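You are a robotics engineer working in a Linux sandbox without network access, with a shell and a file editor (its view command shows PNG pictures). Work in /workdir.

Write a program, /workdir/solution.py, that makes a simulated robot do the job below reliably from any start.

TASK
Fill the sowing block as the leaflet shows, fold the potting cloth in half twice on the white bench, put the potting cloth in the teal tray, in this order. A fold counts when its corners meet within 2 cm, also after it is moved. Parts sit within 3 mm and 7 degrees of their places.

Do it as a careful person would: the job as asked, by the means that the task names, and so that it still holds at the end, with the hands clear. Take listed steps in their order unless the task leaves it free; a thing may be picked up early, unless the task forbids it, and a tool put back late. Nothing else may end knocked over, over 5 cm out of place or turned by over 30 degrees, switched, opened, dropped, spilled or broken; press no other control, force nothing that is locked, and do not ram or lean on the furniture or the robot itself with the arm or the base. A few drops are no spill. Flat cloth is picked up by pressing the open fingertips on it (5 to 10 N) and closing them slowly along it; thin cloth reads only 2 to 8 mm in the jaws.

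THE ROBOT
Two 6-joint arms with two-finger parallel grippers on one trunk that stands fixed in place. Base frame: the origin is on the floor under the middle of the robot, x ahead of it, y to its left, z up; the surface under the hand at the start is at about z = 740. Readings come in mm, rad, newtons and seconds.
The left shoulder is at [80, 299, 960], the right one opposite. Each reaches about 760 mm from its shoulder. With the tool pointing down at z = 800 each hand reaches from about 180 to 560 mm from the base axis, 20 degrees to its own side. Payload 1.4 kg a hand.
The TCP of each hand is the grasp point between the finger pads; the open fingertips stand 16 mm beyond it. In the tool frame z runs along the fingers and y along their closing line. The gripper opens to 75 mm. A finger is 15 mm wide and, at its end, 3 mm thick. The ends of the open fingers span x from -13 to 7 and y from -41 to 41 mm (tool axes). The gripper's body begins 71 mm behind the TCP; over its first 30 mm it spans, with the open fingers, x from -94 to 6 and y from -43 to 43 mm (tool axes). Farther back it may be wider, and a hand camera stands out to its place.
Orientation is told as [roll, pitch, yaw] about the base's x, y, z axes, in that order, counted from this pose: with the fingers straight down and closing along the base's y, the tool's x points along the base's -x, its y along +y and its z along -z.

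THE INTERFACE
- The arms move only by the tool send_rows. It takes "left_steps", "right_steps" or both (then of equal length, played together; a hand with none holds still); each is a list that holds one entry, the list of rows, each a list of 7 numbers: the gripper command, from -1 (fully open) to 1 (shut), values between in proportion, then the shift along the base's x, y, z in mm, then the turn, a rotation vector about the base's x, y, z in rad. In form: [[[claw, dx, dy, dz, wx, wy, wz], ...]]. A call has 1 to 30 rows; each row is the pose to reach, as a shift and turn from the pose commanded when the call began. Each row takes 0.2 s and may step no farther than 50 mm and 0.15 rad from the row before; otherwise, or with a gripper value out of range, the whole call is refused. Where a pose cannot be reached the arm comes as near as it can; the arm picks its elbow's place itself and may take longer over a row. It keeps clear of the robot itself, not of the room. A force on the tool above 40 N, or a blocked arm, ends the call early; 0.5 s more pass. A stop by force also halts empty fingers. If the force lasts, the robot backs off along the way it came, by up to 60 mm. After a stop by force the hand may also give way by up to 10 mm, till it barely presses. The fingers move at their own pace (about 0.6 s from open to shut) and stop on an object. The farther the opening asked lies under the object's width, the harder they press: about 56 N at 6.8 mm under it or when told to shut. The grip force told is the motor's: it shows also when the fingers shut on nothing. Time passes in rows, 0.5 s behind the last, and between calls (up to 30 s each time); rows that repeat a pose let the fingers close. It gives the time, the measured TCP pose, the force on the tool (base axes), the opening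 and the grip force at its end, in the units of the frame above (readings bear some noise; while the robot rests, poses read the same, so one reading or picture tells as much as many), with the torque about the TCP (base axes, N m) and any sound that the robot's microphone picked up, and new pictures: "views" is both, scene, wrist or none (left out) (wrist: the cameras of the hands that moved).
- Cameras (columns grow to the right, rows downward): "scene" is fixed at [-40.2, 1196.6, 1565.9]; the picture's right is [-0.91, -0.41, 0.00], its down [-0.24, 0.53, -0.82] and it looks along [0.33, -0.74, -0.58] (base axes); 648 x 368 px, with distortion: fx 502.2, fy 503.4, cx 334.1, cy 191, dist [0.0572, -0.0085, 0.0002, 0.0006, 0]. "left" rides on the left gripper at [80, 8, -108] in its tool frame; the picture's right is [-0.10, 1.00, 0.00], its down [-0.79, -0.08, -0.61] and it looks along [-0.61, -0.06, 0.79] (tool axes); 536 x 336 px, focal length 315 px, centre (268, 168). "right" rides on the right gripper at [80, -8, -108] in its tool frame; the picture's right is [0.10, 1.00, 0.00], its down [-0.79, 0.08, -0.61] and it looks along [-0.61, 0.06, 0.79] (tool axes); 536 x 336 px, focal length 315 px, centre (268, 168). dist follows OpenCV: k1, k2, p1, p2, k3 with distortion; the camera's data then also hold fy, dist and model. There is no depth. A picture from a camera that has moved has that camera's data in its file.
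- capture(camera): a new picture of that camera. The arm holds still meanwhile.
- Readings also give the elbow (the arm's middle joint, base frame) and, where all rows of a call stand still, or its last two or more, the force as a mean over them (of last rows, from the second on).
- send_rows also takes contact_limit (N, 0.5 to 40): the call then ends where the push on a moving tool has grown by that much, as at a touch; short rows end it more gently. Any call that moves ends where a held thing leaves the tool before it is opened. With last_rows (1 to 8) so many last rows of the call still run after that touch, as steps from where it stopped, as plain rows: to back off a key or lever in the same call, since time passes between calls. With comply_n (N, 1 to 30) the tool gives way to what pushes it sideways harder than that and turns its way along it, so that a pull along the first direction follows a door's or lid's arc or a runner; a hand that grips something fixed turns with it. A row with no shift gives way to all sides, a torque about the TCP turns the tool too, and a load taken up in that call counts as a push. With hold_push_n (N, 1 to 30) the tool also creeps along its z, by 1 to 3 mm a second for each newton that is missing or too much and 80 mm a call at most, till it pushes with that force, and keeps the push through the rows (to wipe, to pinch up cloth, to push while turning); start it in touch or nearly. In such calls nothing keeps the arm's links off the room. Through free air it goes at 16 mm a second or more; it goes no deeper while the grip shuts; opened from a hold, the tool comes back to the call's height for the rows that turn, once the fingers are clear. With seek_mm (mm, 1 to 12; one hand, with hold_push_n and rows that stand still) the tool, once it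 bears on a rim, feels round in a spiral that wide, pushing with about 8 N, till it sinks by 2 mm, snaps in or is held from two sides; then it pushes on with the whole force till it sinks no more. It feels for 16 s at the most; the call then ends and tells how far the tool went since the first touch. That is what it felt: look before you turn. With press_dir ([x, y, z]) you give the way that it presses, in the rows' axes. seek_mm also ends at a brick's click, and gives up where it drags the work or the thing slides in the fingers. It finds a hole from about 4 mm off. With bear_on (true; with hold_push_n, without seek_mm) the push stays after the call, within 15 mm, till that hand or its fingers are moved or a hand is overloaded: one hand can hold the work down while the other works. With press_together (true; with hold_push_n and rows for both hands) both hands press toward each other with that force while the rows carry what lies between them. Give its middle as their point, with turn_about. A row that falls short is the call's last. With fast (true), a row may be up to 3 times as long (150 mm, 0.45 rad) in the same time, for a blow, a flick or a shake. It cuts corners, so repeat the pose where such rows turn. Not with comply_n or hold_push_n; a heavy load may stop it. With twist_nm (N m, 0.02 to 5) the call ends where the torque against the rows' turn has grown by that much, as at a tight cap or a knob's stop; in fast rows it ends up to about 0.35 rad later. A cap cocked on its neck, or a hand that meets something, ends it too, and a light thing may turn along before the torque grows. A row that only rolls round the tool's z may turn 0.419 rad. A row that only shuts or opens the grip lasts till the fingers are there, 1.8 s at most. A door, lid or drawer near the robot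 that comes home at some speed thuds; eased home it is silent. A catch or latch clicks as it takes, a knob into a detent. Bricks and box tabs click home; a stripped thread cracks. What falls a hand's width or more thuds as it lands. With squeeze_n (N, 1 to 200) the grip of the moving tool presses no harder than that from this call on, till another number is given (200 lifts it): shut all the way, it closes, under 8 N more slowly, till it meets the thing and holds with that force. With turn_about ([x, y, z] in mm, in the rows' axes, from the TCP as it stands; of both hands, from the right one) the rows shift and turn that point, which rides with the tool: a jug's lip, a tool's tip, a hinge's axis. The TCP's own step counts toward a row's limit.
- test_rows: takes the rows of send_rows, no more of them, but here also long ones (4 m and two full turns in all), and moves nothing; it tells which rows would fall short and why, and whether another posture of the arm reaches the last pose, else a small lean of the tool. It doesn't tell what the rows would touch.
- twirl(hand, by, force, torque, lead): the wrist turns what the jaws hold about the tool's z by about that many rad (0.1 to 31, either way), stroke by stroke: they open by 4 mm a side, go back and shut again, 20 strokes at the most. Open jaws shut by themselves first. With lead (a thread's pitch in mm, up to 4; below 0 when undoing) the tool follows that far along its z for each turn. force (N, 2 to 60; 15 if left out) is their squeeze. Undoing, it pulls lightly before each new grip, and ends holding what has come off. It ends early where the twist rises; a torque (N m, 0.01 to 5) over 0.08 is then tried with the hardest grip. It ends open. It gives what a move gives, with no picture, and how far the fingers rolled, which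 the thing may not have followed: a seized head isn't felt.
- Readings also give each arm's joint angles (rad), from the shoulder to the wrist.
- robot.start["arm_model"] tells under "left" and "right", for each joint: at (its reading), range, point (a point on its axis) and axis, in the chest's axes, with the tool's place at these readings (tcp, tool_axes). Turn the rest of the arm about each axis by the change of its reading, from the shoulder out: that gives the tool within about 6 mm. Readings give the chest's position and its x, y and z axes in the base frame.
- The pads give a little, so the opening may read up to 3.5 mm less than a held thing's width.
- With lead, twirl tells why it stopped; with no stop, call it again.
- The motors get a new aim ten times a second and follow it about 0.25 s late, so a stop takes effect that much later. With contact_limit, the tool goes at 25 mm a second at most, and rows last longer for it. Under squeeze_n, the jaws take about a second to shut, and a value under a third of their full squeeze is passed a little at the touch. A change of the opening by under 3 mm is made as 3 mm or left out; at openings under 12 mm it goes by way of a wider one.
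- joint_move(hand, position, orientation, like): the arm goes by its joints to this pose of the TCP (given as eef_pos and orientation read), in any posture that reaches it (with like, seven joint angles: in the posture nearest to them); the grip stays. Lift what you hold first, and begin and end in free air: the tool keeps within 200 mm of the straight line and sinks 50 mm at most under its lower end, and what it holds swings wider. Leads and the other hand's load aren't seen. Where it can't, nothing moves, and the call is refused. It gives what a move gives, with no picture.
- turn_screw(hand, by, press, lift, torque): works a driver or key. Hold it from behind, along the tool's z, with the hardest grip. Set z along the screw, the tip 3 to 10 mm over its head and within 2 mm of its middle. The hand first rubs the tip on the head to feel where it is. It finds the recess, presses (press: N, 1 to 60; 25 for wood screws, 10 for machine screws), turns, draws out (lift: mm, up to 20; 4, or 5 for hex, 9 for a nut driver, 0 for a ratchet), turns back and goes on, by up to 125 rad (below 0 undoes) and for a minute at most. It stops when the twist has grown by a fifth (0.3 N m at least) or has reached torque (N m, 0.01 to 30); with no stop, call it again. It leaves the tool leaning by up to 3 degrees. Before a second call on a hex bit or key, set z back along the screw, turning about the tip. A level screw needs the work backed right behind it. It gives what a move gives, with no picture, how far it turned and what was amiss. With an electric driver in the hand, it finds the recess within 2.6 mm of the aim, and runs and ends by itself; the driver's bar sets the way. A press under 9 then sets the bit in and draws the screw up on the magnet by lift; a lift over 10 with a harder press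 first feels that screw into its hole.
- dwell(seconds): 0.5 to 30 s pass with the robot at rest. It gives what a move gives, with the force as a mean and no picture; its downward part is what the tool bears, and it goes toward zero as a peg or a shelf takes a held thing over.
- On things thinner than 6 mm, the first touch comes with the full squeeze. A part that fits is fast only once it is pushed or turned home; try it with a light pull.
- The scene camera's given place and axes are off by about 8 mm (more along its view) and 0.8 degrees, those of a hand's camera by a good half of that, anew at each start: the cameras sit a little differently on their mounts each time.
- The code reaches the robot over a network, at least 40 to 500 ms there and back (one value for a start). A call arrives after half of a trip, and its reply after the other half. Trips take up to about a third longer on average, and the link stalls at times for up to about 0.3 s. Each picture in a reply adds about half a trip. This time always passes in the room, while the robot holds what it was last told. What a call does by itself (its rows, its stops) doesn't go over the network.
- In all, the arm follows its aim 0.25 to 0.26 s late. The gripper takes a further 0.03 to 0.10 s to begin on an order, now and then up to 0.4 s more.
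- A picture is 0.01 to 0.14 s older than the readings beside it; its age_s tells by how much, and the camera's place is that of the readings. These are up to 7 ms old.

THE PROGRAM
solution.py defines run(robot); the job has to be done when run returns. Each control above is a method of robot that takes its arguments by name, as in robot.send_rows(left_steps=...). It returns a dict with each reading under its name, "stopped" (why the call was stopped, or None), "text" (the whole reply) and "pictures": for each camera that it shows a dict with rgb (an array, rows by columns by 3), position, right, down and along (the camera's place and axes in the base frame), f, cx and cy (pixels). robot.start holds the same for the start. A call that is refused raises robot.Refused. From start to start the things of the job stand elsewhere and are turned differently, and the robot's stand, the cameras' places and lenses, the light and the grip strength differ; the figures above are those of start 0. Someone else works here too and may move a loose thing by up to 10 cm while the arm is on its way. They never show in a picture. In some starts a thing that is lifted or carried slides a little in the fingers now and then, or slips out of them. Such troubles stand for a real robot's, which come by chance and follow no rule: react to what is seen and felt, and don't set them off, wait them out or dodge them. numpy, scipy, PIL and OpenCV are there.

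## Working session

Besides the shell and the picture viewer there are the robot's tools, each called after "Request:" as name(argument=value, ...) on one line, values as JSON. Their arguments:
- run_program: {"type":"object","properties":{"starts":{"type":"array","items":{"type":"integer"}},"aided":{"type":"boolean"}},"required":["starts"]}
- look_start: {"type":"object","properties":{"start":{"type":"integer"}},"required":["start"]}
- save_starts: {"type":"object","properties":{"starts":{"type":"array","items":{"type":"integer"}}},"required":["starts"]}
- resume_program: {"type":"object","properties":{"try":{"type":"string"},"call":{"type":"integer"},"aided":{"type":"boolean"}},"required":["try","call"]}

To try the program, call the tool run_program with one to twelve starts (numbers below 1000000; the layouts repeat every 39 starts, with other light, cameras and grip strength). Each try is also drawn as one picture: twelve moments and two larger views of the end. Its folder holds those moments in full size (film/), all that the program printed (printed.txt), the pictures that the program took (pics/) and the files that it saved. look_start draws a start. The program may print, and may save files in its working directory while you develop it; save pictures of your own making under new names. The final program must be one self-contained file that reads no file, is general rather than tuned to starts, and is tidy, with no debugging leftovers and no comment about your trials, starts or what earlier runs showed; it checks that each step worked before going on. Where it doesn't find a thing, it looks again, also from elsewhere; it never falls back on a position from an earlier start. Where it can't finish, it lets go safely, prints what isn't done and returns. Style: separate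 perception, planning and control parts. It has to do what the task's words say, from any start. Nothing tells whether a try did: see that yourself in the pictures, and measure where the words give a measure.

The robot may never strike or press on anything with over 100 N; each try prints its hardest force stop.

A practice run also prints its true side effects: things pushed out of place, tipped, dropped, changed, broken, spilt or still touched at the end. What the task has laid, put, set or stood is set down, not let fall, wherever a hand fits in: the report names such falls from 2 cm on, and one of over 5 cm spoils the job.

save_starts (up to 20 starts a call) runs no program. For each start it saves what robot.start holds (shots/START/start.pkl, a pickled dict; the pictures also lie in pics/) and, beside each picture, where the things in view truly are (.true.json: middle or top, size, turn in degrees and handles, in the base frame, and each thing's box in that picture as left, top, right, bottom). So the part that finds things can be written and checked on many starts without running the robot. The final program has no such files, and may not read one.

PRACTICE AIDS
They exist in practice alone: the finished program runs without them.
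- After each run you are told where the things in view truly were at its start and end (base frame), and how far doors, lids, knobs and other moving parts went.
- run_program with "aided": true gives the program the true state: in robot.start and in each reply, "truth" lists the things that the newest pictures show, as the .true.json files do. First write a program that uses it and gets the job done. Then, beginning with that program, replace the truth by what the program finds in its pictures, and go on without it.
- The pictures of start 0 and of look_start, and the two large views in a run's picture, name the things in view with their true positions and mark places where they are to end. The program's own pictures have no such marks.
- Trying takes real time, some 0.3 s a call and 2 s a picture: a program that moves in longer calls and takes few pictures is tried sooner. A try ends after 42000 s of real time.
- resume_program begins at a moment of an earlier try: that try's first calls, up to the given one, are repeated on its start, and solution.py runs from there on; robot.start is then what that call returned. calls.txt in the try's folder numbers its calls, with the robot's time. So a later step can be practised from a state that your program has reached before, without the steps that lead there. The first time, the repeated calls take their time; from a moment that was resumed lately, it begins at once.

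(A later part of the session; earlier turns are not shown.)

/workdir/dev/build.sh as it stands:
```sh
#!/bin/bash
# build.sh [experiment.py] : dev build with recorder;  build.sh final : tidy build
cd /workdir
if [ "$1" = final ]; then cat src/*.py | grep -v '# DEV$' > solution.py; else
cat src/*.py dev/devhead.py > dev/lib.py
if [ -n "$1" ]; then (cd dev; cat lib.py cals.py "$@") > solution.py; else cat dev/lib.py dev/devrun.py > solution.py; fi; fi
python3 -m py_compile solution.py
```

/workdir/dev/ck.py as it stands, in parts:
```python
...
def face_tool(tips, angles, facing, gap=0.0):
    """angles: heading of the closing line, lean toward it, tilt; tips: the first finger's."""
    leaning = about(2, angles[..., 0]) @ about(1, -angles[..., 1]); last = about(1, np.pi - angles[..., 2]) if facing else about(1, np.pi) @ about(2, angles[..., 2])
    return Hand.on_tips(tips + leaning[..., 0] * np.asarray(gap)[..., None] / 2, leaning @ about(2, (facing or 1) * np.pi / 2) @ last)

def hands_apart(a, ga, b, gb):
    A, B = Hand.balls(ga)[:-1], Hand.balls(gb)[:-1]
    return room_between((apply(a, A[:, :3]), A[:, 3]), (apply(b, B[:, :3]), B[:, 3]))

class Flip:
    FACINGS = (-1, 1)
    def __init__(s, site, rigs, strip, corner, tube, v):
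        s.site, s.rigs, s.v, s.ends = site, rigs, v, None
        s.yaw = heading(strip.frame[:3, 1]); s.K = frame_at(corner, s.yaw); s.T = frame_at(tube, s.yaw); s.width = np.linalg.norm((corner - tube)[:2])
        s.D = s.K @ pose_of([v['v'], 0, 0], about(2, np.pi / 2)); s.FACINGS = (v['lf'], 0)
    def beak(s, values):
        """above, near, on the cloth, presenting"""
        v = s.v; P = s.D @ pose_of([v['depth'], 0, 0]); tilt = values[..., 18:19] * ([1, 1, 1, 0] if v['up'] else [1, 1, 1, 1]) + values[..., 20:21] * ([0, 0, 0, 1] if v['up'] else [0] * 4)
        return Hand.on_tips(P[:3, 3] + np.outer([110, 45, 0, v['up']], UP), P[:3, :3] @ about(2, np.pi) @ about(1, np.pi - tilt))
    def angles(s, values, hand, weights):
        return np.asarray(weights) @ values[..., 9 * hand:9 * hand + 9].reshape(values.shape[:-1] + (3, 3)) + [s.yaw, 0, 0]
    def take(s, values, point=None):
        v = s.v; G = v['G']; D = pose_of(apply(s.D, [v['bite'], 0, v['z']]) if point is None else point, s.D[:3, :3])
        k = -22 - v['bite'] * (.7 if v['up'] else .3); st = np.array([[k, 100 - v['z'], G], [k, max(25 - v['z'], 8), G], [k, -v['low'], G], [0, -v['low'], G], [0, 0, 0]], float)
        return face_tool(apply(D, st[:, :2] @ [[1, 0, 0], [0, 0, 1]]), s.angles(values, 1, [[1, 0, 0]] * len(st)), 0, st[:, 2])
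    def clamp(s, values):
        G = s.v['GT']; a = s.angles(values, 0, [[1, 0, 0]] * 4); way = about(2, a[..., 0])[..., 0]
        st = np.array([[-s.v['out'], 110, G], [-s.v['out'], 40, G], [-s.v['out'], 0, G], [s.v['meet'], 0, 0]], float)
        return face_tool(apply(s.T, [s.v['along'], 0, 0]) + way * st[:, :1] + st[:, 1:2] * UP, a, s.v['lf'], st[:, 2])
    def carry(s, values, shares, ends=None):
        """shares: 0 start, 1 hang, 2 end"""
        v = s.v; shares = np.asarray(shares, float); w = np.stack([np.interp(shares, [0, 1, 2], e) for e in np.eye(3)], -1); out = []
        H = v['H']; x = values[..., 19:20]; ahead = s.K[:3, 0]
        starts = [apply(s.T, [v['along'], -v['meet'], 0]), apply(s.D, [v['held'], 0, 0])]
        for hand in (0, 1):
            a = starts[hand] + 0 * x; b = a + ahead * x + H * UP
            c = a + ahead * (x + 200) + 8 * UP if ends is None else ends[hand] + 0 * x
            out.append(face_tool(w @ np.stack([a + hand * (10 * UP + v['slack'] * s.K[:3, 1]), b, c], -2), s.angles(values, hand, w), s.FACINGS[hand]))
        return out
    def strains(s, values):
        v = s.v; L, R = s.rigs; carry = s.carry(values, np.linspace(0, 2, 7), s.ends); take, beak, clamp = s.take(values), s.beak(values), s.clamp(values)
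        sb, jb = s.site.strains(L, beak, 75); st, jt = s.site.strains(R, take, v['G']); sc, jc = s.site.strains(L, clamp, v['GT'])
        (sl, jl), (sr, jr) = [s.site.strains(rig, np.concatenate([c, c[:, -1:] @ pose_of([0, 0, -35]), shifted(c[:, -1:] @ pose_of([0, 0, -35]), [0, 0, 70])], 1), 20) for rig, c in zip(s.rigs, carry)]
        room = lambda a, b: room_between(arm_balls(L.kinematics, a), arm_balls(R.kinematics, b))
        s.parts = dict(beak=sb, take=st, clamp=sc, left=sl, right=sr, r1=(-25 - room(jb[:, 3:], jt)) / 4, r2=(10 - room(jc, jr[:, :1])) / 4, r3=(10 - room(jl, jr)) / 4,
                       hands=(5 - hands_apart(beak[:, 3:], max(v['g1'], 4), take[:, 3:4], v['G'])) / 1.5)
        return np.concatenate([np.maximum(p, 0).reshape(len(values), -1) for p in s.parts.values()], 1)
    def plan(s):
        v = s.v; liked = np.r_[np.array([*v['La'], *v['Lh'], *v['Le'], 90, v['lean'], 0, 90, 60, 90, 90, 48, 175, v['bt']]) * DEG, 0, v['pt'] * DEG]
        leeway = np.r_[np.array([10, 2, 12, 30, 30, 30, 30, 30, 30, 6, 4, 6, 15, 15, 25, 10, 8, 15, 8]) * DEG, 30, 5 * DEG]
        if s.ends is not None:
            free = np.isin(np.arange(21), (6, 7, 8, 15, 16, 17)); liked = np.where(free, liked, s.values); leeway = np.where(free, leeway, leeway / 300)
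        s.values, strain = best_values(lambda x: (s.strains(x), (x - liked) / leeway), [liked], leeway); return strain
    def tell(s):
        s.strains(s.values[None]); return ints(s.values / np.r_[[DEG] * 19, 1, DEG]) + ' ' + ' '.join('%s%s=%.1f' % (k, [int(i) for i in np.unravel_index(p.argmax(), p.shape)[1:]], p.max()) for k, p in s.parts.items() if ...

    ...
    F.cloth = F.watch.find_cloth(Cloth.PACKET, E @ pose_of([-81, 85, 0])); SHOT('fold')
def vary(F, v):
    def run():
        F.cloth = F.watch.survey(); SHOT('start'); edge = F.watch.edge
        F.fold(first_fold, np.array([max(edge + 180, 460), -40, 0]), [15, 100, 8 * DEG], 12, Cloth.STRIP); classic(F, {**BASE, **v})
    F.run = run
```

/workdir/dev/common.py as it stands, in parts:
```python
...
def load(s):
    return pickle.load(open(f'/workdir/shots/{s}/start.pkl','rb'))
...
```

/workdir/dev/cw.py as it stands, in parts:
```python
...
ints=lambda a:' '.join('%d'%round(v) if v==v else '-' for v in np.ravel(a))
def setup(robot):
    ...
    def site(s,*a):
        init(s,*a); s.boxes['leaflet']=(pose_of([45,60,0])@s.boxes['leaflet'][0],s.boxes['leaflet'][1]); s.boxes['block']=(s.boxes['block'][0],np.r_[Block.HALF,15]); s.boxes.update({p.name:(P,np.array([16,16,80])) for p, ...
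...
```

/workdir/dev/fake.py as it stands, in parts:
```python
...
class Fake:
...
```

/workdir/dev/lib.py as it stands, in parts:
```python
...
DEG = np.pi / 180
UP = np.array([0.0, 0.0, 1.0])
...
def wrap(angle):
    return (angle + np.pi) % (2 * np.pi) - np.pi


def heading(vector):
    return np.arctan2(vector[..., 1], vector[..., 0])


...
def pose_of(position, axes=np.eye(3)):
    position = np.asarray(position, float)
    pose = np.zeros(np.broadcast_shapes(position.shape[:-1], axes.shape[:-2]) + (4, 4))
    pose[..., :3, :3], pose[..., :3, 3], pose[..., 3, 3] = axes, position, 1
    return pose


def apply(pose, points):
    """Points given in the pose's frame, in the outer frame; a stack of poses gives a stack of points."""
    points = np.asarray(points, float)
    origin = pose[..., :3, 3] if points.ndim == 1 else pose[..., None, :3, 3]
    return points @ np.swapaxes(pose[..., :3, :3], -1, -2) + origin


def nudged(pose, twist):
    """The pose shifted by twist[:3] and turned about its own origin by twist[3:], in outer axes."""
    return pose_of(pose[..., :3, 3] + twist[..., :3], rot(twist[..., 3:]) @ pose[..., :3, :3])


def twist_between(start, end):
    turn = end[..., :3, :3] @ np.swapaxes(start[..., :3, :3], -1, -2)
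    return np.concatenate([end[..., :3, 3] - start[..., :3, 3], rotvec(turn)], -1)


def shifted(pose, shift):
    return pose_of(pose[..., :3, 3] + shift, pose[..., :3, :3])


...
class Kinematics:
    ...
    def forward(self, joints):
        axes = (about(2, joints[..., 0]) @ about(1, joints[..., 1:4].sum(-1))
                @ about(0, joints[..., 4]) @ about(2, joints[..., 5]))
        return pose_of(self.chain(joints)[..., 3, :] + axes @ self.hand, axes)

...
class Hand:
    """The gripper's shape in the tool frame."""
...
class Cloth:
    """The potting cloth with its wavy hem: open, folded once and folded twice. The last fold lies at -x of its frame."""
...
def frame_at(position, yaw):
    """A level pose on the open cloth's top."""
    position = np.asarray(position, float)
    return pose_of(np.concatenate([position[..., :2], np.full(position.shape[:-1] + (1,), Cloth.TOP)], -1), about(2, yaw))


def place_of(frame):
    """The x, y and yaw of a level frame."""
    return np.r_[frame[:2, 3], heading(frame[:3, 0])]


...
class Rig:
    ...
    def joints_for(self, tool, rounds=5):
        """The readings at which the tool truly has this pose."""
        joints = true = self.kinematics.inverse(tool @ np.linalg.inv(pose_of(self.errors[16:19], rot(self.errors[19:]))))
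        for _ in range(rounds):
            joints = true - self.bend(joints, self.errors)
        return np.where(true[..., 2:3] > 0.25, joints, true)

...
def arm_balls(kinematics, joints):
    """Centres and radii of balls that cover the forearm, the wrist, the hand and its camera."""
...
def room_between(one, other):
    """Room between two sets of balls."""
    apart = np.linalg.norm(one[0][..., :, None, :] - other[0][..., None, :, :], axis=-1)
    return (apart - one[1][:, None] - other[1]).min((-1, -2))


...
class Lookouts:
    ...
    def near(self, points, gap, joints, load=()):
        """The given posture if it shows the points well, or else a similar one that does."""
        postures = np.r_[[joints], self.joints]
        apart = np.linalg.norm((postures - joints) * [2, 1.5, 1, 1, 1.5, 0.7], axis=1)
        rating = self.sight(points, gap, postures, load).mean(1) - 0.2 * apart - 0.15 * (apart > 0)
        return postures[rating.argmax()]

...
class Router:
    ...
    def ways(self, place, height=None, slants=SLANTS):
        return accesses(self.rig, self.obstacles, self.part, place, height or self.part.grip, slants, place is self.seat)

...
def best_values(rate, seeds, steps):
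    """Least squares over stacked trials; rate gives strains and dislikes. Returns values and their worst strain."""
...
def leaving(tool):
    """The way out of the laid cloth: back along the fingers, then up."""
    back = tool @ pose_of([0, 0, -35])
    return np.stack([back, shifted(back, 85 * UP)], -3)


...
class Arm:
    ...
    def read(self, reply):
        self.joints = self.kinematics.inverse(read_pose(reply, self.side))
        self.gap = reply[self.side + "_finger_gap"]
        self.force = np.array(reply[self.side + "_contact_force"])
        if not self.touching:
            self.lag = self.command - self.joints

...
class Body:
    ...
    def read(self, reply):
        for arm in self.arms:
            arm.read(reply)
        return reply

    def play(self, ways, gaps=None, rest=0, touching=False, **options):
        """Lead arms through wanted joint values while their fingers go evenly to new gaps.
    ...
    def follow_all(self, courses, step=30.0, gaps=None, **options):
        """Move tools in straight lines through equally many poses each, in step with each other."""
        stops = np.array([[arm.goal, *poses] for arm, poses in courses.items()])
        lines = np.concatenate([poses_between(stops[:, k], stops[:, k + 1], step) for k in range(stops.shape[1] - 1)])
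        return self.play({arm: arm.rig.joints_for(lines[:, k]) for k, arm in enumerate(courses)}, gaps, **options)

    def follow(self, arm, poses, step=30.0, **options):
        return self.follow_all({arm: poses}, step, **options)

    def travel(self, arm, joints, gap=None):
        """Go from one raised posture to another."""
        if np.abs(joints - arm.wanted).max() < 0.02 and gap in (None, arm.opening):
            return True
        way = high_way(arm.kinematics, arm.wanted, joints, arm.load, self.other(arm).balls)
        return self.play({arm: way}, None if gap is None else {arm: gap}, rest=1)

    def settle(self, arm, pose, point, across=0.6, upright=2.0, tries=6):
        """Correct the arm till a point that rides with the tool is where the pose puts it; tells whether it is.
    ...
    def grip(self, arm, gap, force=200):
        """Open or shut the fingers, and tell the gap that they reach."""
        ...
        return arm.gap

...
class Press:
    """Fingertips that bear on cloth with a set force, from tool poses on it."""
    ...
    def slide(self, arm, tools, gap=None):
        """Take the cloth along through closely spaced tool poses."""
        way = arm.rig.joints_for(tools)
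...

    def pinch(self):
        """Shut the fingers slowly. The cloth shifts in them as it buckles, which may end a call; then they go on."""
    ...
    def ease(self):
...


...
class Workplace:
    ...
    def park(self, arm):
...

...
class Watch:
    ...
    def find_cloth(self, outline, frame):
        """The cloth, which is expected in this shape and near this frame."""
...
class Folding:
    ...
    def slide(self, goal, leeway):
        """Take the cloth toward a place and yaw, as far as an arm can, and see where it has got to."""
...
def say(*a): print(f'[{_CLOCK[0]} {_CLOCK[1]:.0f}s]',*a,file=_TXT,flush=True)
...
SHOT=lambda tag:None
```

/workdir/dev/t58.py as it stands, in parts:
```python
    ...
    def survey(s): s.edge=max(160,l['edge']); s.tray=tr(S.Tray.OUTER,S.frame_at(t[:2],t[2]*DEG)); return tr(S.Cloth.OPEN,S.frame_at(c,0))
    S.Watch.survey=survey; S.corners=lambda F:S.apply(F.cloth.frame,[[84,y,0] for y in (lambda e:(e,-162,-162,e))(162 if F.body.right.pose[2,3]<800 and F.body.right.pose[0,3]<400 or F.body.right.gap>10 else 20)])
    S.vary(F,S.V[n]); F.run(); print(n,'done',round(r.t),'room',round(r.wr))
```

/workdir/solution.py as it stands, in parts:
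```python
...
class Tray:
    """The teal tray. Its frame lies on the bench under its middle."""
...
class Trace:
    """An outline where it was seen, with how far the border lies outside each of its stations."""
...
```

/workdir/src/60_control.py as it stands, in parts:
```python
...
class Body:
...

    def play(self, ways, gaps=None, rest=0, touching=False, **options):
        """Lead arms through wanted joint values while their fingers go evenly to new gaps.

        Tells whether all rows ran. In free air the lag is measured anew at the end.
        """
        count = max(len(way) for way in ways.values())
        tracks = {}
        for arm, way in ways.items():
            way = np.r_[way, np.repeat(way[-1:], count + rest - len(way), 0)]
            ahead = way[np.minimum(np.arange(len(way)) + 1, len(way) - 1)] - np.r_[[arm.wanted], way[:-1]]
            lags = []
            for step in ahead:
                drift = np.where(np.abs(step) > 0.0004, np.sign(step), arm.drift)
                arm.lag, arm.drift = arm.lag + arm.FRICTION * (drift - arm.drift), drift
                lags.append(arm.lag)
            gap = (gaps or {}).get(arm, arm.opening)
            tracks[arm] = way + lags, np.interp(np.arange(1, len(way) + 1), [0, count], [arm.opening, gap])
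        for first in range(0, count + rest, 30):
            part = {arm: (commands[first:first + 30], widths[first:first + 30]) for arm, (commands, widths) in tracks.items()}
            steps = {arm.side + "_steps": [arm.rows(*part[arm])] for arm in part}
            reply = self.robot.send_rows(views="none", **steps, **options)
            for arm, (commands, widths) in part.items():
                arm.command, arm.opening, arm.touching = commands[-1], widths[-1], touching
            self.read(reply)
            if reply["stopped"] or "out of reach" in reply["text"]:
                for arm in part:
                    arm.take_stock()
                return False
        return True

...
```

```bash
cd /workdir/dev; cat > t61.py <<'E'
import pickle,numpy as np
LAY=pickle.load(open('layouts.pkl','rb')); print(LAY[0].keys())
R=lambda a:np.array([[np.cos(a),-np.sin(a)],[np.sin(a),np.cos(a)]]); D=np.pi/180
def bd(P,c,yaw,h):
    q=np.abs((P-c[:2])@R(yaw*D))-h; return (np.linalg.norm(np.maximum(q,0),axis=1)+np.minimum(q.max(1),0)).min()
g=np.array([[x,y] for x in np.linspace(0,324,19) for y in np.linspace(0,168,10)])
for n in range(39):
    l=LAY[n]; t=l['tray']; b=l['block']; lf=l.get('leaflet')
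    if not t: print(n,'no tray'); continue
    best=[]
    for cons in (0,1):
        o=[]
        for h in (-20,-10,0,10,20):
            for y in range(-320,0,10):
                P=g@R(h*D).T+[355,y]; d=[bd(P,np.array(t),t[2],[111,121]),bd(P,np.array(b),b[2],[128,58])]
                d.append(bd(P,np.array([b[0]+186,350]),0,[100,400]) if cons or not lf else bd(P,np.array(lf[:2])-[46,0],lf[2],[210,50]))
                o.append((min(min(d),15)-abs(h)*.1-abs(y+170)*.01,min(d),h,y))
        best.append([int(v) for v in max(o)[1:]])
    print(n,int(l['edge']),np.round(t).astype(int),np.round(b).astype(int),lf and np.round(lf).astype(int),*best)
E
python3 t61.py
```

```text
dict_keys(['edge', 'C', 'block', 'tray', 'leaflet'])
0 no tray
1 203 [ 492 -460  -71] [525 223 -90] None [22, 0, -240] [22, 0, -240]
2 303 [ 562 -343  -69] [602 335 -88] [851 305 -89] [27, 0, -170] [25, 10, -170]
3 253 [ 581 -505 -109] [620 237 -78] None [27, 0, -170] [27, 0, -170]
4 303 [ 618 -393  -75] [640 317 103] [879 316 -91] [88, 0, -170] [47, 0, -170]
5 253 [ 561 -403 -100] [552 247 -92] None [22, 0, -240] [22, 0, -240]
6 153 [ 467 -382 -116] [507 291  82] [704 209 -89] [20, 0, -190] [19, -10, -200]
7 253 [ 419 -475  -95] [617 266 -76] [825 170 -92] [42, 0, -170] [24, 0, -170]
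8 no tray
9 153 [ 490 -358 -101] [547 344 -95] None [18, -10, -190] [18, -10, -190]
10 303 [ 594 -419  -84] [654 307 -89] [836 200 -92] [53, 0, -170] [61, 0, -170]
11 253 [ 582 -432  -78] [598 337 -72] [817 310 -92] [109, 0, -170] [22, 0, -240]
12 303 [ 624 -404  -89] [676 299 -73] [882 267 -90] [122, 0, -170] [83, 0, -170]
13 303 [ 611 -352  -95] [623 280 -88] [821 377 -95] [60, 0, -170] [30, 0, -170]
14 203 [ 449 -399  -76] [530 311  97] [745 326 -91] [92, 0, -170] [22, 0, -240]
15 no tray
16 153 [ 497 -458 -101] [499 247 -96] [720 210 -87] [20, 0, -190] [22, 0, -240]
17 253 [ 577 -361 -120] [ 620  345 -100] None [27, 0, -170] [27, 0, -170]
18 no tray
19 303 [ 565 -404 -120] [ 643  310 -115] None [50, 0, -170] [50, 0, -170]
20 253 [ 443 -328  -88] [619 312 -78] None [26, 0, -170] [26, 0, -170]
21 no tray
22 153 [ 417 -391 -106] [ 524  335 -103] None [17, 0, -240] [17, 0, -240]
23 303 [ 640 -447  -96] [ 634  317 -136] [882 250 -90] [114, 0, -170] [41, 0, -170]
24 153 [ 399 -340  -90] [531 337  89] [726 252 -91] [43, 0, -170] [16, -20, -150]
25 203 [ 503 -412  -76] [549 258 -95] None [22, 0, -240] [22, 0, -240]
26 303 [ 475 -295  -91] [670 392 -77] None [21, 0, -160] [21, 0, -160]
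27 203 [ 436 -298 -105] [557 412  93] None [8, -20, -130] [8, -20, -130]
28 no tray
29 253 [ 571 -371  -63] [637 342  97] None [44, 0, -170] [44, 0, -170]
30 203 [ 526 -365  -91] [552 238 -86] [782 161 -90] [14, 0, -230] [14, -10, -190]
31 253 [ 477 -388  -67] [596 343 101] None [19, 10, -170] [19, 10, -170]
32 253 [ 563 -353  -95] [576 399 -85] None [14, -10, -180] [14, -10, -180]
33 203 [ 389 -402  -95] [576 253 -86] None [22, 0, -240] [22, 0, -240]
34 no tray
35 303 [ 642 -395  -97] [615 282 -87] None [22, 0, -170] [22, 0, -170]
36 153 [ 344 -428  -83] [524 271 -84] [720 267 -87] [57, 0, -170] [22, 0, -240]
37 203 [ 513 -425  -58] [ 576  251 -100] None [22, 0, -240] [22, 0, -240]
38 253 [ 565 -406  -94] [637 417 -99] None [44, 0, -170] [44, 0, -170]
```

```bash
cd /workdir
python3 - <<'E'
src=open('dev/ck.py').read()
head=src[:src.index('class Flip:')]
body='''class Flip:
    FACINGS = (-1, 1)
    def __init__(s, site, rigs, corner, tube, yaw, v):
        s.site, s.rigs, s.v, s.ends, s.yaw = site, rigs, v, None, yaw
        s.K = frame_at(corner, yaw); s.T = frame_at(tube, yaw); s.width = np.linalg.norm((corner - tube)[:2])
        s.spot = apply(s.T, [v['along'], -v['inset'], 0]); s.up = s.spot + s.K[:3, :3] @ v['lift']; s.grip = apply(s.K, [v['bite'], v['side'], 0])
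    def angles(s, values, hand, weights):
        return np.asarray(weights) @ values[..., 9 * hand:9 * hand + 9].reshape(values.shape[:-1] + (3, 3)) + [s.yaw, 0, 0]
    def lifter(s, values):
        """above, near, on the cloth, lifted"""
        a = s.angles(values, 0, [[1, 0, 0]] * 4); a[..., 3, 2] += s.v['tilt'] * DEG
        return face_tool(np.array([s.spot + 110 * UP, s.spot + 45 * UP, s.spot, s.up]), a, -1)
    def take(s, values, hem=0, corner=(0, 0)):
        """above, near, down, entered, swept, shut"""
        v = s.v; G = v['G']; e = s.width - v['entry']; b = v['bite']; g = np.add(corner, [b, v['side']])
        st = np.array([[-20, e - 40, 100, G], [-25, e - 10, 25, G], [hem - 18, e, v['low'], G], [hem + b + 4, e, v['low'], G], [*g, v['low'], 40], [*g, 3, 0]], float)
        return face_tool(apply(s.K, st[:, :3]), s.angles(values, 1, [[1, 0, 0]] * len(st)), 1, st[:, 3])
    def carry(s, values, shares, ends=None):
        """shares: 0 start, 1 hang, 2 end"""
        v = s.v; shares = np.asarray(shares, float); w = np.stack([np.interp(shares, [0, 1, 2], e) for e in np.eye(3)], -1); out = []
        H = v['H']; x = values[..., 18:19]; ahead = s.K[:3, 0]; legs = (v['along'] + v['GT'] / 2, v['bite'])
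        for hand, (a, y) in enumerate(((s.up, s.width - v['inset'] - v['slack']), (s.grip + 3 * UP, v['side']))):
            base = apply(s.K, [0, y, 0]) + ahead * x; b = base + (H + 20 - legs[hand]) * UP
            c = base + ahead * (185 - legs[hand]) + 8 * UP if ends is None else ends[hand] + 0 * x
            an = s.angles(values, hand, w); an[..., 2] += (1 - hand) * w[:, 0] * v['tilt'] * DEG
            out.append(face_tool(w @ np.stack([a + 0 * x, b, c], -2), an, s.FACINGS[hand]))
        return out
    def strains(s, values):
        v = s.v; L, R = s.rigs; carry = s.carry(values, np.linspace(0, 2, 7), s.ends); take, lifter = s.take(values), s.lifter(values)
        sb, jb = s.site.strains(L, lifter, v['GT']); st, jt = s.site.strains(R, take, 20)
        (sl, jl), (sr, jr) = [s.site.strains(rig, np.concatenate([c, shifted(c[:, -1:], [0, 0, 90])], 1), 20) for rig, c in zip(s.rigs, carry)]
        room = lambda a, b: room_between(arm_balls(L.kinematics, a), arm_balls(R.kinematics, b))
        s.parts = dict(lifter=sb, take=st, left=sl, right=sr, r1=(0 - room(jb[:, 3:], jt)) / 4, r3=(10 - room(jl, jr)) / 4, hands=(14 - hands_apart(lifter[:, 3:], 4, take[:, 1:4], v['G'])) / 2)
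        return np.concatenate([np.maximum(p, 0).reshape(len(values), -1) for p in s.parts.values()], 1)
    def plan(s):
        v = s.v; liked = np.r_[np.array([0, 0, v['lt'], 0, -10, 25, 0, -35, 25, v['yaw'], v['lean'], 0, 0, 10, 10, 0, -30, 10]) * DEG, -45]
        leeway = np.r_[np.array([3, 0.2, 6, 15, 20, 20, 15, 15, 15, 8, 3, 4, 15, 20, 15, 10, 10, 12]) * DEG, 25]
        if s.ends is not None:
            free = np.isin(np.arange(19), (6, 7, 8, 15, 16, 17)); liked = np.where(free, liked, s.values); leeway = np.where(free, leeway, leeway / 300)
        s.values, strain = best_values(lambda x: (s.strains(x), (x - liked) / leeway), [liked], leeway); return strain
    def tell(s):
        s.strains(s.values[None]); return ints(s.values / np.r_[[DEG] * 18, 1]) + ' ' + ' '.join('%s%s=%.1f' % (k, [int(i) for i in np.unravel_index(p.argmax(), p.shape)[1:]], p.max()) for k, p in s.parts.items() if p.max() > .7)

BASE = dict(along=30, inset=6, GT=44, FT=12, lt=15, tilt=15, lift=(-10, -15, 70), entry=70, G=55, low=1, bite=20, side=20, lean=48, yaw=5, slack=8, H=150, goal=(517, -106, 0))
def corners(F): return np.array(F.robot.T['potting cloth']['own_corners'])
def flip_for(F, v):
    c = F.cloth; P = apply(np.linalg.inv(c.frame), c.points)
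    K = apply(c.frame, [P[0, 0] - 2, P[19, 1] + 2, 0]); T = apply(c.frame, [P[14, 0], P[15, 1], 0])
    flip = Flip(F.watch.site, F.rigs, K, T, heading(c.frame[:3, 1]), v); return flip, flip.plan()
def classic(F, v):
    b = F.body; L, R = b.arms; goal = np.array([*v['goal'][:2], (v['goal'][2] - 90) * DEG])
    for attempt in range(4):
        miss = place_of(F.cloth.frame) - goal
        if abs(wrap(miss[2])) < 10 * DEG and np.abs(miss[:2]).max() < 18: break
        F.slide(goal, [12, 12, 5 * DEG])
    flip, strain = flip_for(F, v); x = flip.values; say('RESULT plan %.1f' % strain, flip.tell())
    if strain > 3: return
    fmt = lambda P: ' '.join(ints(p).replace(' ', ',') for p in P); rel = lambda fr, idx: fmt(apply(np.linalg.inv(fr), corners(F)[idx]))
    C = corners(F); near = np.argsort(np.linalg.norm(C - flip.K[:3, 3], axis=1)); far = np.sort(near[2:]); near = np.sort(near[:2]); flat = rel(flip.K, near)
    lifter, take = flip.lifter(x), flip.take(x); corner = lambda: apply(np.linalg.inv(flip.K), corners(F)[near])[:, :2].mean(0)
    F.workplace.park(R); b.travel(L, L.rig.joints_for(lifter[0]), v['GT']); b.follow(L, lifter[1:2], 20)
    press = Press(b, {L: lifter[2]}, v['FT']); press.pinch(); press.ease(); b.follow(L, lifter[3:], 8, rest=1, touching=True); SHOT('pinched')
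    say('RESULT flat', flat, 'lifted', L.gap, rel(flip.K, near))
    if L.gap < 0.7: return
    take = flip.take(x, corner()[0] / 2)
    b.travel(R, R.rig.joints_for(take[0]), v['G']); b.follow(R, take[1:2], 20, rest=1); b.follow(R, [shifted(take[2], 5 * UP)], 10, rest=1); b.settle(R, shifted(take[2], 5 * UP), Hand.TIP * UP, 1.5, 2); SHOT('beak')
    b.follow(R, take[2:4], 5, touching=True, rest=1); SHOT('under'); under = rel(flip.K, near)
    def move(arm, a, c, gap, n):
        way = np.array([nudged(a, twist_between(a, c) * k) for k in np.linspace(0, 1, n + 1)[1:]]); b.play({arm: arm.rig.joints_for(way)}, {arm: gap}, rest=1, touching=True)
    half = flip.take(x, 0, corner() + [2, 18]); move(R, take[3], half[4], 40., 10); SHOT('over'); over = rel(flip.K, near)
    take = flip.take(x, 0, corner()); move(R, half[4], take[4], 40., 4); move(R, take[4], take[5], 0., 6); b.grip(R, 0.0)
    held = lambda: fmt(apply(np.linalg.inv(R.pose), corners(F)[near]) - [0, 0, 16]); flip.grip = apply(R.goal, Hand.TIP * UP) * [1, 1, 0] + Cloth.TOP * UP
    SHOT('gripped'); say('RESULT under', under, 'over', over, 'grip', R.gap, held())
    go = lambda sh, ends=None, **k: b.follow_all(dict(zip(b.arms, flip.carry(x, sh, ends))), 20, **k)
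    go([0.15], touching=True, rest=1)
    go(np.linspace(0.3, 1, 6), rest=1); SHOT('hang'); say('RESULT hang', L.gap, R.gap, held(), 'far', rel(flip.K, far))
    def ends():
        E = frame_at(corners(F)[far].mean(0), flip.yaw); k = np.clip(apply(np.linalg.inv(R.pose), corners(F)[near]).mean(0) - [0, 0, 16], -30, 30)
        return [apply(E, [-v['along'] - v['GT'] / 2, flip.width - v['inset'] - v['slack'], 14]), apply(E, [k[2], k[0], 7])]
    e = flip.ends = ends(); strain = flip.plan(); x = flip.values; say('RESULT replan %.1f' % strain, flip.tell()[14:]); go(np.linspace(1.1, 1.7, 7), e, rest=1); SHOT('in'); mid = rel(flip.K, far)
    e = ends(); go(np.linspace(1.8, 2, 3), e, rest=1); SHOT('laid'); say('RESULT mid', mid, 'laid', L.gap, R.gap, rel(flip.K, near), 'far', rel(flip.K, far))
    b.grip(L, 20.0); b.follow(L, leaving(L.goal), 10); SHOT('left')
    b.grip(R, 16.0); b.follow(R, leaving(R.goal), 8)
    E = frame_at(corners(F)[far].mean(0), flip.yaw)
    F.cloth = F.watch.find_cloth(Cloth.PACKET, E @ pose_of([-81, 85, 0])); SHOT('fold')
'''
tail=src[src.index('def vary'):]
open('dev/cl.py','w').write(head+body+tail)
E
cat > dev/x6.py <<'E'
D=dict
V={16:D(),55:D(inset=2),94:D(inset=10),133:D(lift=(-10,-25,100),entry=85,inset=4),172:D(lift=(-12,-8,50),entry=60,inset=4),
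   211:D(bite=26,lift=(-20,0,80),inset=6,GT=40,along=27),250:D(yaw=22,bite=17,inset=8,lift=(0,-20,80))}
E
dev/build.sh cw.py cl.py x6.py; cd dev; sed -i 's/F.body.right.pose\[0,3\]<400/F.body.right.pose[0,3]<420/' t58.py; python3 t58.py 16 133 172 250 2>&1 | cut -c1-220 | tail -40
```

```text
plan 0.2 [308, -75, 1, 13, 12, 13, 12, 0, 0, 13, 1, 19, 20]
slide 1 0.9 [ 500.13 -113.18  -87.8    -5.61   77.69  120.44    6.95   21.13]
RESULT plan 9.5 0 0 14 0 -15 29 -24 1 42 24 49 -3 2 14 11 -15 -13 16 1 take[5, 3]=1.4 right[0, 3]=1.4 hands[2]=9.5
16 done 66 room 98
plan 0.2 [308, -75, 1, 13, 12, 14, 12, 0, 0, 12, 1, 20, 20]
slide 1 0.1 [ 516.39 -108.65  -89.18   -1.15   58.89   77.26    8.36   22.27]
RESULT plan 1.4 0 0 17 0 -14 27 7 -26 35 28 49 0 1 12 12 -5 -20 15 -57 hands[2]=1.4
CLOSE 74 9 13 2 |RESULT replan 1.4 7 13 -21 39 28 49 0 1 12 12 -5 1 21 -57 right[0, 3]=0.8 hands[2]=1.4
CLOSE 75 0 15 10 |133 done 125 room 2
plan 0.2 [308, -76, 1, 13, 12, 14, 12, 0, 0, 12, 1, 20, 20]
slide 1 0.0 [ 516.4  -108.61  -89.19   -0.62   64.     79.87    7.93   23.18]
RESULT plan 9.8 1 0 21 -3 -16 25 6 -24 38 25 50 -2 0 10 14 -4 -17 13 -43 take[5, 3]=1.0 right[0, 3]=1.0 r1[3]=1.4 hands[2]=9.8
172 done 67 room 98
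plan 0.2 [308, -74, 1, 13, 12, 14, 12, 0, 0, 13, 1, 20, 20]
slide 1 0.0 [ 516.38 -108.64  -89.21   -0.68   64.56   80.19    7.76   23.37]
RESULT plan 2.8 0 0 18 -13 -15 15 -9 -26 67 34 48 0 5 15 16 -20 -7 5 -17 take[5, 2]=0.8 left[6, 8]=2.8 right[0, 2]=0.8 hands[2]=2.2
CLOSE 156 9 13 2 |RESULT replan 2.2  15 13 -24 42 34 48 0 5 15 16 -9 -2 25 -17 take[5, 2]=0.8 right[0, 2]=0.9 hands[2]=2.2
CLOSE 157 3 15 6 |250 done 124 room 2
```

```bash
cd /workdir/dev; cat > t57.py <<'E'
import sys; args=sys.argv[1:]; exec(open('/workdir/dev/fake.py').read().split("if __name__")[0])
from solution import about,DEG,pose_of,Hand,apply,UP
n=16; l=LAY[n]; r=Fake(n); F=S.setup(r); W=F.workplace; F.watch.edge=160; t=l['tray']; F.watch.tray=S.Trace(S.Tray.OUTER,S.frame_at(t[:2],t[2]*S.DEG),np.zeros(20))
for n,V in S.V.items():
    v={**S.BASE,**V}; g=v['goal']; F.cloth=S.Trace(S.Cloth.STRIP,S.frame_at(g[:2],(g[2]-90)*DEG),np.zeros(20)); flip,st=S.flip_for(F,v); print(n,'%.1f'%st,flip.tell())
E
cd ..; cat > dev/x6.py <<'E'
D=dict
V={16:D(lift=(-5,-15,100),entry=95,G=40),55:D(inset=2,lift=(-5,-15,100),entry=95,G=40),94:D(inset=10,lift=(-5,-15,100),entry=95,G=40),133:D(lift=(-5,-25,125),entry=100,inset=4,G=45),172:D(lift=(0,0,70),entry=85,inset=4,G=30),
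   211:D(bite=26,lift=(-15,10,100),inset=6,GT=40,along=27,entry=75,G=45),250:D(yaw=22,bite=17,inset=8,lift=(5,-10,90),entry=85,G=35)}
E
dev/build.sh cw.py cl.py x6.py; cd dev; python3 t57.py
```

```text
16 0.1 0 0 15 0 -14 29 9 -26 35 7 48 0 2 13 12 -4 -20 15 -55 
55 0.1 0 0 15 -8 -19 24 7 -28 38 7 48 0 1 12 13 -6 -20 16 -54 
94 0.1 0 0 15 -2 -21 28 17 -36 34 8 49 0 0 10 13 -1 -20 15 -60 
133 0.2 0 0 15 -4 -16 26 7 -24 38 5 48 0 2 12 14 -6 -18 13 -44 
172 0.1 0 0 15 -1 -15 27 8 -26 35 5 48 0 1 12 13 -4 -19 14 -53 
211 2.9 0 0 15 -15 -11 22 -4 -32 68 19 51 1 0 8 19 -21 -8 3 -15 left[6, 8]=2.9
250 0.1 0 0 15 0 -20 27 9 -26 36 22 48 0 -1 10 12 -4 -19 16 -52 
```

```bash
cd /workdir; sed -i 's/lift=(-15,10,100),inset=6,GT=40,along=27,entry=75,G=45/lift=(-10,5,100),inset=6,GT=40,along=27,entry=85,G=40/' dev/x6.py; dev/build.sh cw.py cl.py x6.py; cd dev; python3 t57.py | grep 211; python3 t58.py 16 211 2>&1 | cut -c1-200 | tail
```

```text
211 0.2 0 0 15 -5 -19 24 12 -34 38 13 50 1 0 13 16 -4 -21 14 -60 
           ~~~~~~~~~~~~~~~^^^^^^^^^^^^^^^^^^^^^^^^^^^^^^^
  File "/workdir/solution.py", line 1595, in follow_all
    return self.play({arm: arm.rig.joints_for(lines[:, k]) for k, arm in enumerate(courses)}, gaps, **options)
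           ~~~~~~~~~^^^^^^^^^^^^^^^^^^^^^^^^^^^^^^^^^^^^^^^^^^^^^^^^^^^^^^^^^^^^^^^^^^^^^^^^^^^^^^^^^^^^^^^^^^
  File "/workdir/solution.py", line 1576, in play
    reply = self.robot.send_rows(views="none", **steps, **options)
  File "/workdir/solution.py", line 2267, in call
    r=getattr(s.robot,n)(**k); pickle.dump((n,k,r),s.f); s.f.flush(); _CLOCK[0]+=1; _CLOCK[1]=r.get('time_s',_CLOCK[1]); s.note(r); s.last=r
  File "<string>", line 19, in send_rows
AssertionError: ('step', 'right', np.float64(19.780939701865695), np.float64(0.159255250510116))
```

```bash
cd /workdir/dev; python3 t58.py 16 211 2>&1 | cut -c1-160 | grep -v '^ *[~^]' | head -24; grep -n "def joints_for" -A16 ../src/20_see.py
```

```text
plan 0.2 [308, -75, 1, 13, 12, 13, 12, 0, 0, 13, 1, 19, 20]
slide 1 0.9 [ 500.13 -113.18  -87.8    -5.61   77.69  120.44    6.95   21.13]
RESULT plan 0.1 0 0 15 0 -14 30 3 -23 33 7 48 0 1 13 12 -3 -19 12 -44 
CLOSE 46 8 13 5 |RESULT replan 0.3 0 12 -28 41 7 48 0 1 13 12 -10 -6 27 -44 
Traceback (most recent call last):
  File "/workdir/dev/t58.py", line 9, in <module>
    S.vary(F,S.V[n]); F.run(); print(n,'done',round(r.t),'room',round(r.wr))
  File "/workdir/solution.py", line 2420, in run
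    F.fold(first_fold, np.array([max(edge + 180, 460), -40, 0]), [15, 100, 8 * DEG], 12, Cloth.STRIP); classic(F, {**BASE, **v})
  File "/workdir/solution.py", line 2414, in classic
    b.grip(R, 16.0); b.follow(R, leaving(R.goal), 8)
  File "/workdir/solution.py", line 1598, in follow
    return self.follow_all({arm: poses}, step, **options)
  File "/workdir/solution.py", line 1595, in follow_all
    return self.play({arm: arm.rig.joints_for(lines[:, k]) for k, arm in enumerate(courses)}, gaps, **options)
  File "/workdir/solution.py", line 1576, in play
    reply = self.robot.send_rows(views="none", **steps, **options)
  File "/workdir/solution.py", line 2267, in call
    r=getattr(s.robot,n)(**k); pickle.dump((n,k,r),s.f); s.f.flush(); _CLOCK[0]+=1; _CLOCK[1]=r.get('time_s',_CLOCK[1]); s.note(r); s.last=r
  File "<string>", line 19, in send_rows
AssertionError: ('step', 'right', np.float64(19.780939701865695), np.float64(0.159255250510116))
244:    def joints_for(self, tool, rounds=5):
245-        """The readings at which the tool truly has this pose."""
246-        joints = true = self.kinematics.inverse(tool @ np.linalg.inv(pose_of(self.errors[16:19], rot(self.errors[19:]))))
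247-        for _ in range(rounds):
248-            joints = true - self.bend(joints, self.errors)
249-        return np.where(true[..., 2:3] > 0.25, joints, true)
250-
251-    def fit_mount(self, view):
252-        """Correct the camera's place on the hand by the fingers' outline; tells whether that was found."""
253-        points, directions = Hand.outline(view.gap)
254-        pixels, normals = view.normals(apply(view.tool, points), directions @ view.tool[:3, :3].T)
255-        grey = cv2.GaussianBlur(view.edges.mean(2), (0, 0), 2)
256-        slope = np.dstack([cv2.Sobel(grey, -1, 1, 0), cv2.Sobel(grey, -1, 0, 1)])
257-        shifts = grid_of(*[np.arange(-12, 12.1, 1.5)] * 3)
258-        across = (sample(slope, view.project(apply(view.tool, points + shifts[:, None]))) * normals).sum(2)
259-        guess = view.tool @ pose_of(shifts[np.minimum(np.abs(across), 3).sum(1).argmax()])
260-        fit = align([(view, self.lens.free_of(view.camera, []))], lambda eye: (points, directions), guess,
```

```bash
cd /workdir; python3 - <<'E'
p='src/60_control.py'; s=open(p).read()
s=s.replace('''    def play(self, ways, gaps=None''','''    @staticmethod
    def in_rows(ways):
        """The ways at one length, with joint values put in where a step is too long for a row."""
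        count = max(len(way) for way in ways.values())
        full = np.array([np.r_[[arm.wanted], way, np.repeat(way[-1:], count - len(way), 0)] for arm, way in ways.items()])
        poses = np.array([arm.kinematics.forward(way) for arm, way in zip(ways, full)])
        steps = twist_between(poses[:, :-1].reshape(-1, 4, 4), poses[:, 1:].reshape(-1, 4, 4)).reshape(len(ways), count, 2, 3)
        parts = (np.linalg.norm(steps, axis=3) / [44, 0.135]).max((0, 2)).astype(int) + 1
        full = np.concatenate([np.linspace(full[:, k], full[:, k + 1], part + 1)[1:] for k, part in enumerate(parts)])
        return {arm: full[:, k] for k, arm in enumerate(ways)}, len(full)

    def play(self, ways, gaps=None''')
s=s.replace('''        count = max(len(way) for way in ways.values())
        tracks = {}
        for arm, way in ways.items():
            way = np.r_[way, np.repeat(way[-1:], count + rest - len(way), 0)]
''','''        ways, count = self.in_rows(ways)
        tracks = {}
        for arm, way in ways.items():
            way = np.r_[way, np.repeat(way[-1:], rest, 0)]
''')
open(p,'w').write(s)
p='dev/cl.py'; s=open(p).read()
s=s.replace("def corners(F)","def off(tool): back = tool @ pose_of([0, 0, -25]); return [back, shifted(back, [-5, 0, 25]), shifted(back, [-35, 0, 75])]\ndef corners(F)").replace("leaving(L.goal)","off(L.goal)").replace("leaving(R.goal)","off(R.goal)")
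open(p,'w').write(s)
E
dev/build.sh cw.py cl.py x6.py; cd dev; python3 t58.py 16 211 2>&1 | cut -c1-160 | tail
```

```text
plan 0.2 [308, -75, 1, 13, 12, 13, 12, 0, 0, 13, 1, 19, 20]
slide 1 0.9 [ 500.13 -113.18  -87.8    -5.61   77.69  120.44    6.95   21.13]
RESULT plan 0.1 0 0 15 0 -14 30 3 -23 33 7 48 0 1 13 12 -3 -19 12 -44 
CLOSE 46 8 13 5 |RESULT replan 0.3 0 12 -28 41 7 48 0 1 13 12 -10 -6 27 -44 
16 done 124 room 5
plan 0.2 [308, -76, 1, 13, 12, 14, 12, 0, 0, 12, 1, 20, 20]
slide 1 0.1 [ 515.83 -108.88  -89.21   -0.29   65.11   83.6     6.87   22.47]
RESULT plan 0.2 0 0 15 -3 -19 22 18 -37 38 13 50 1 -2 10 18 0 -17 12 -43 
CLOSE 100 9 13 5 |RESULT replan 0.3 22 17 -29 43 13 50 1 -2 10 18 -5 0 21 -43 
CLOSE 101 1 15 9 |211 done 125 room 5
```

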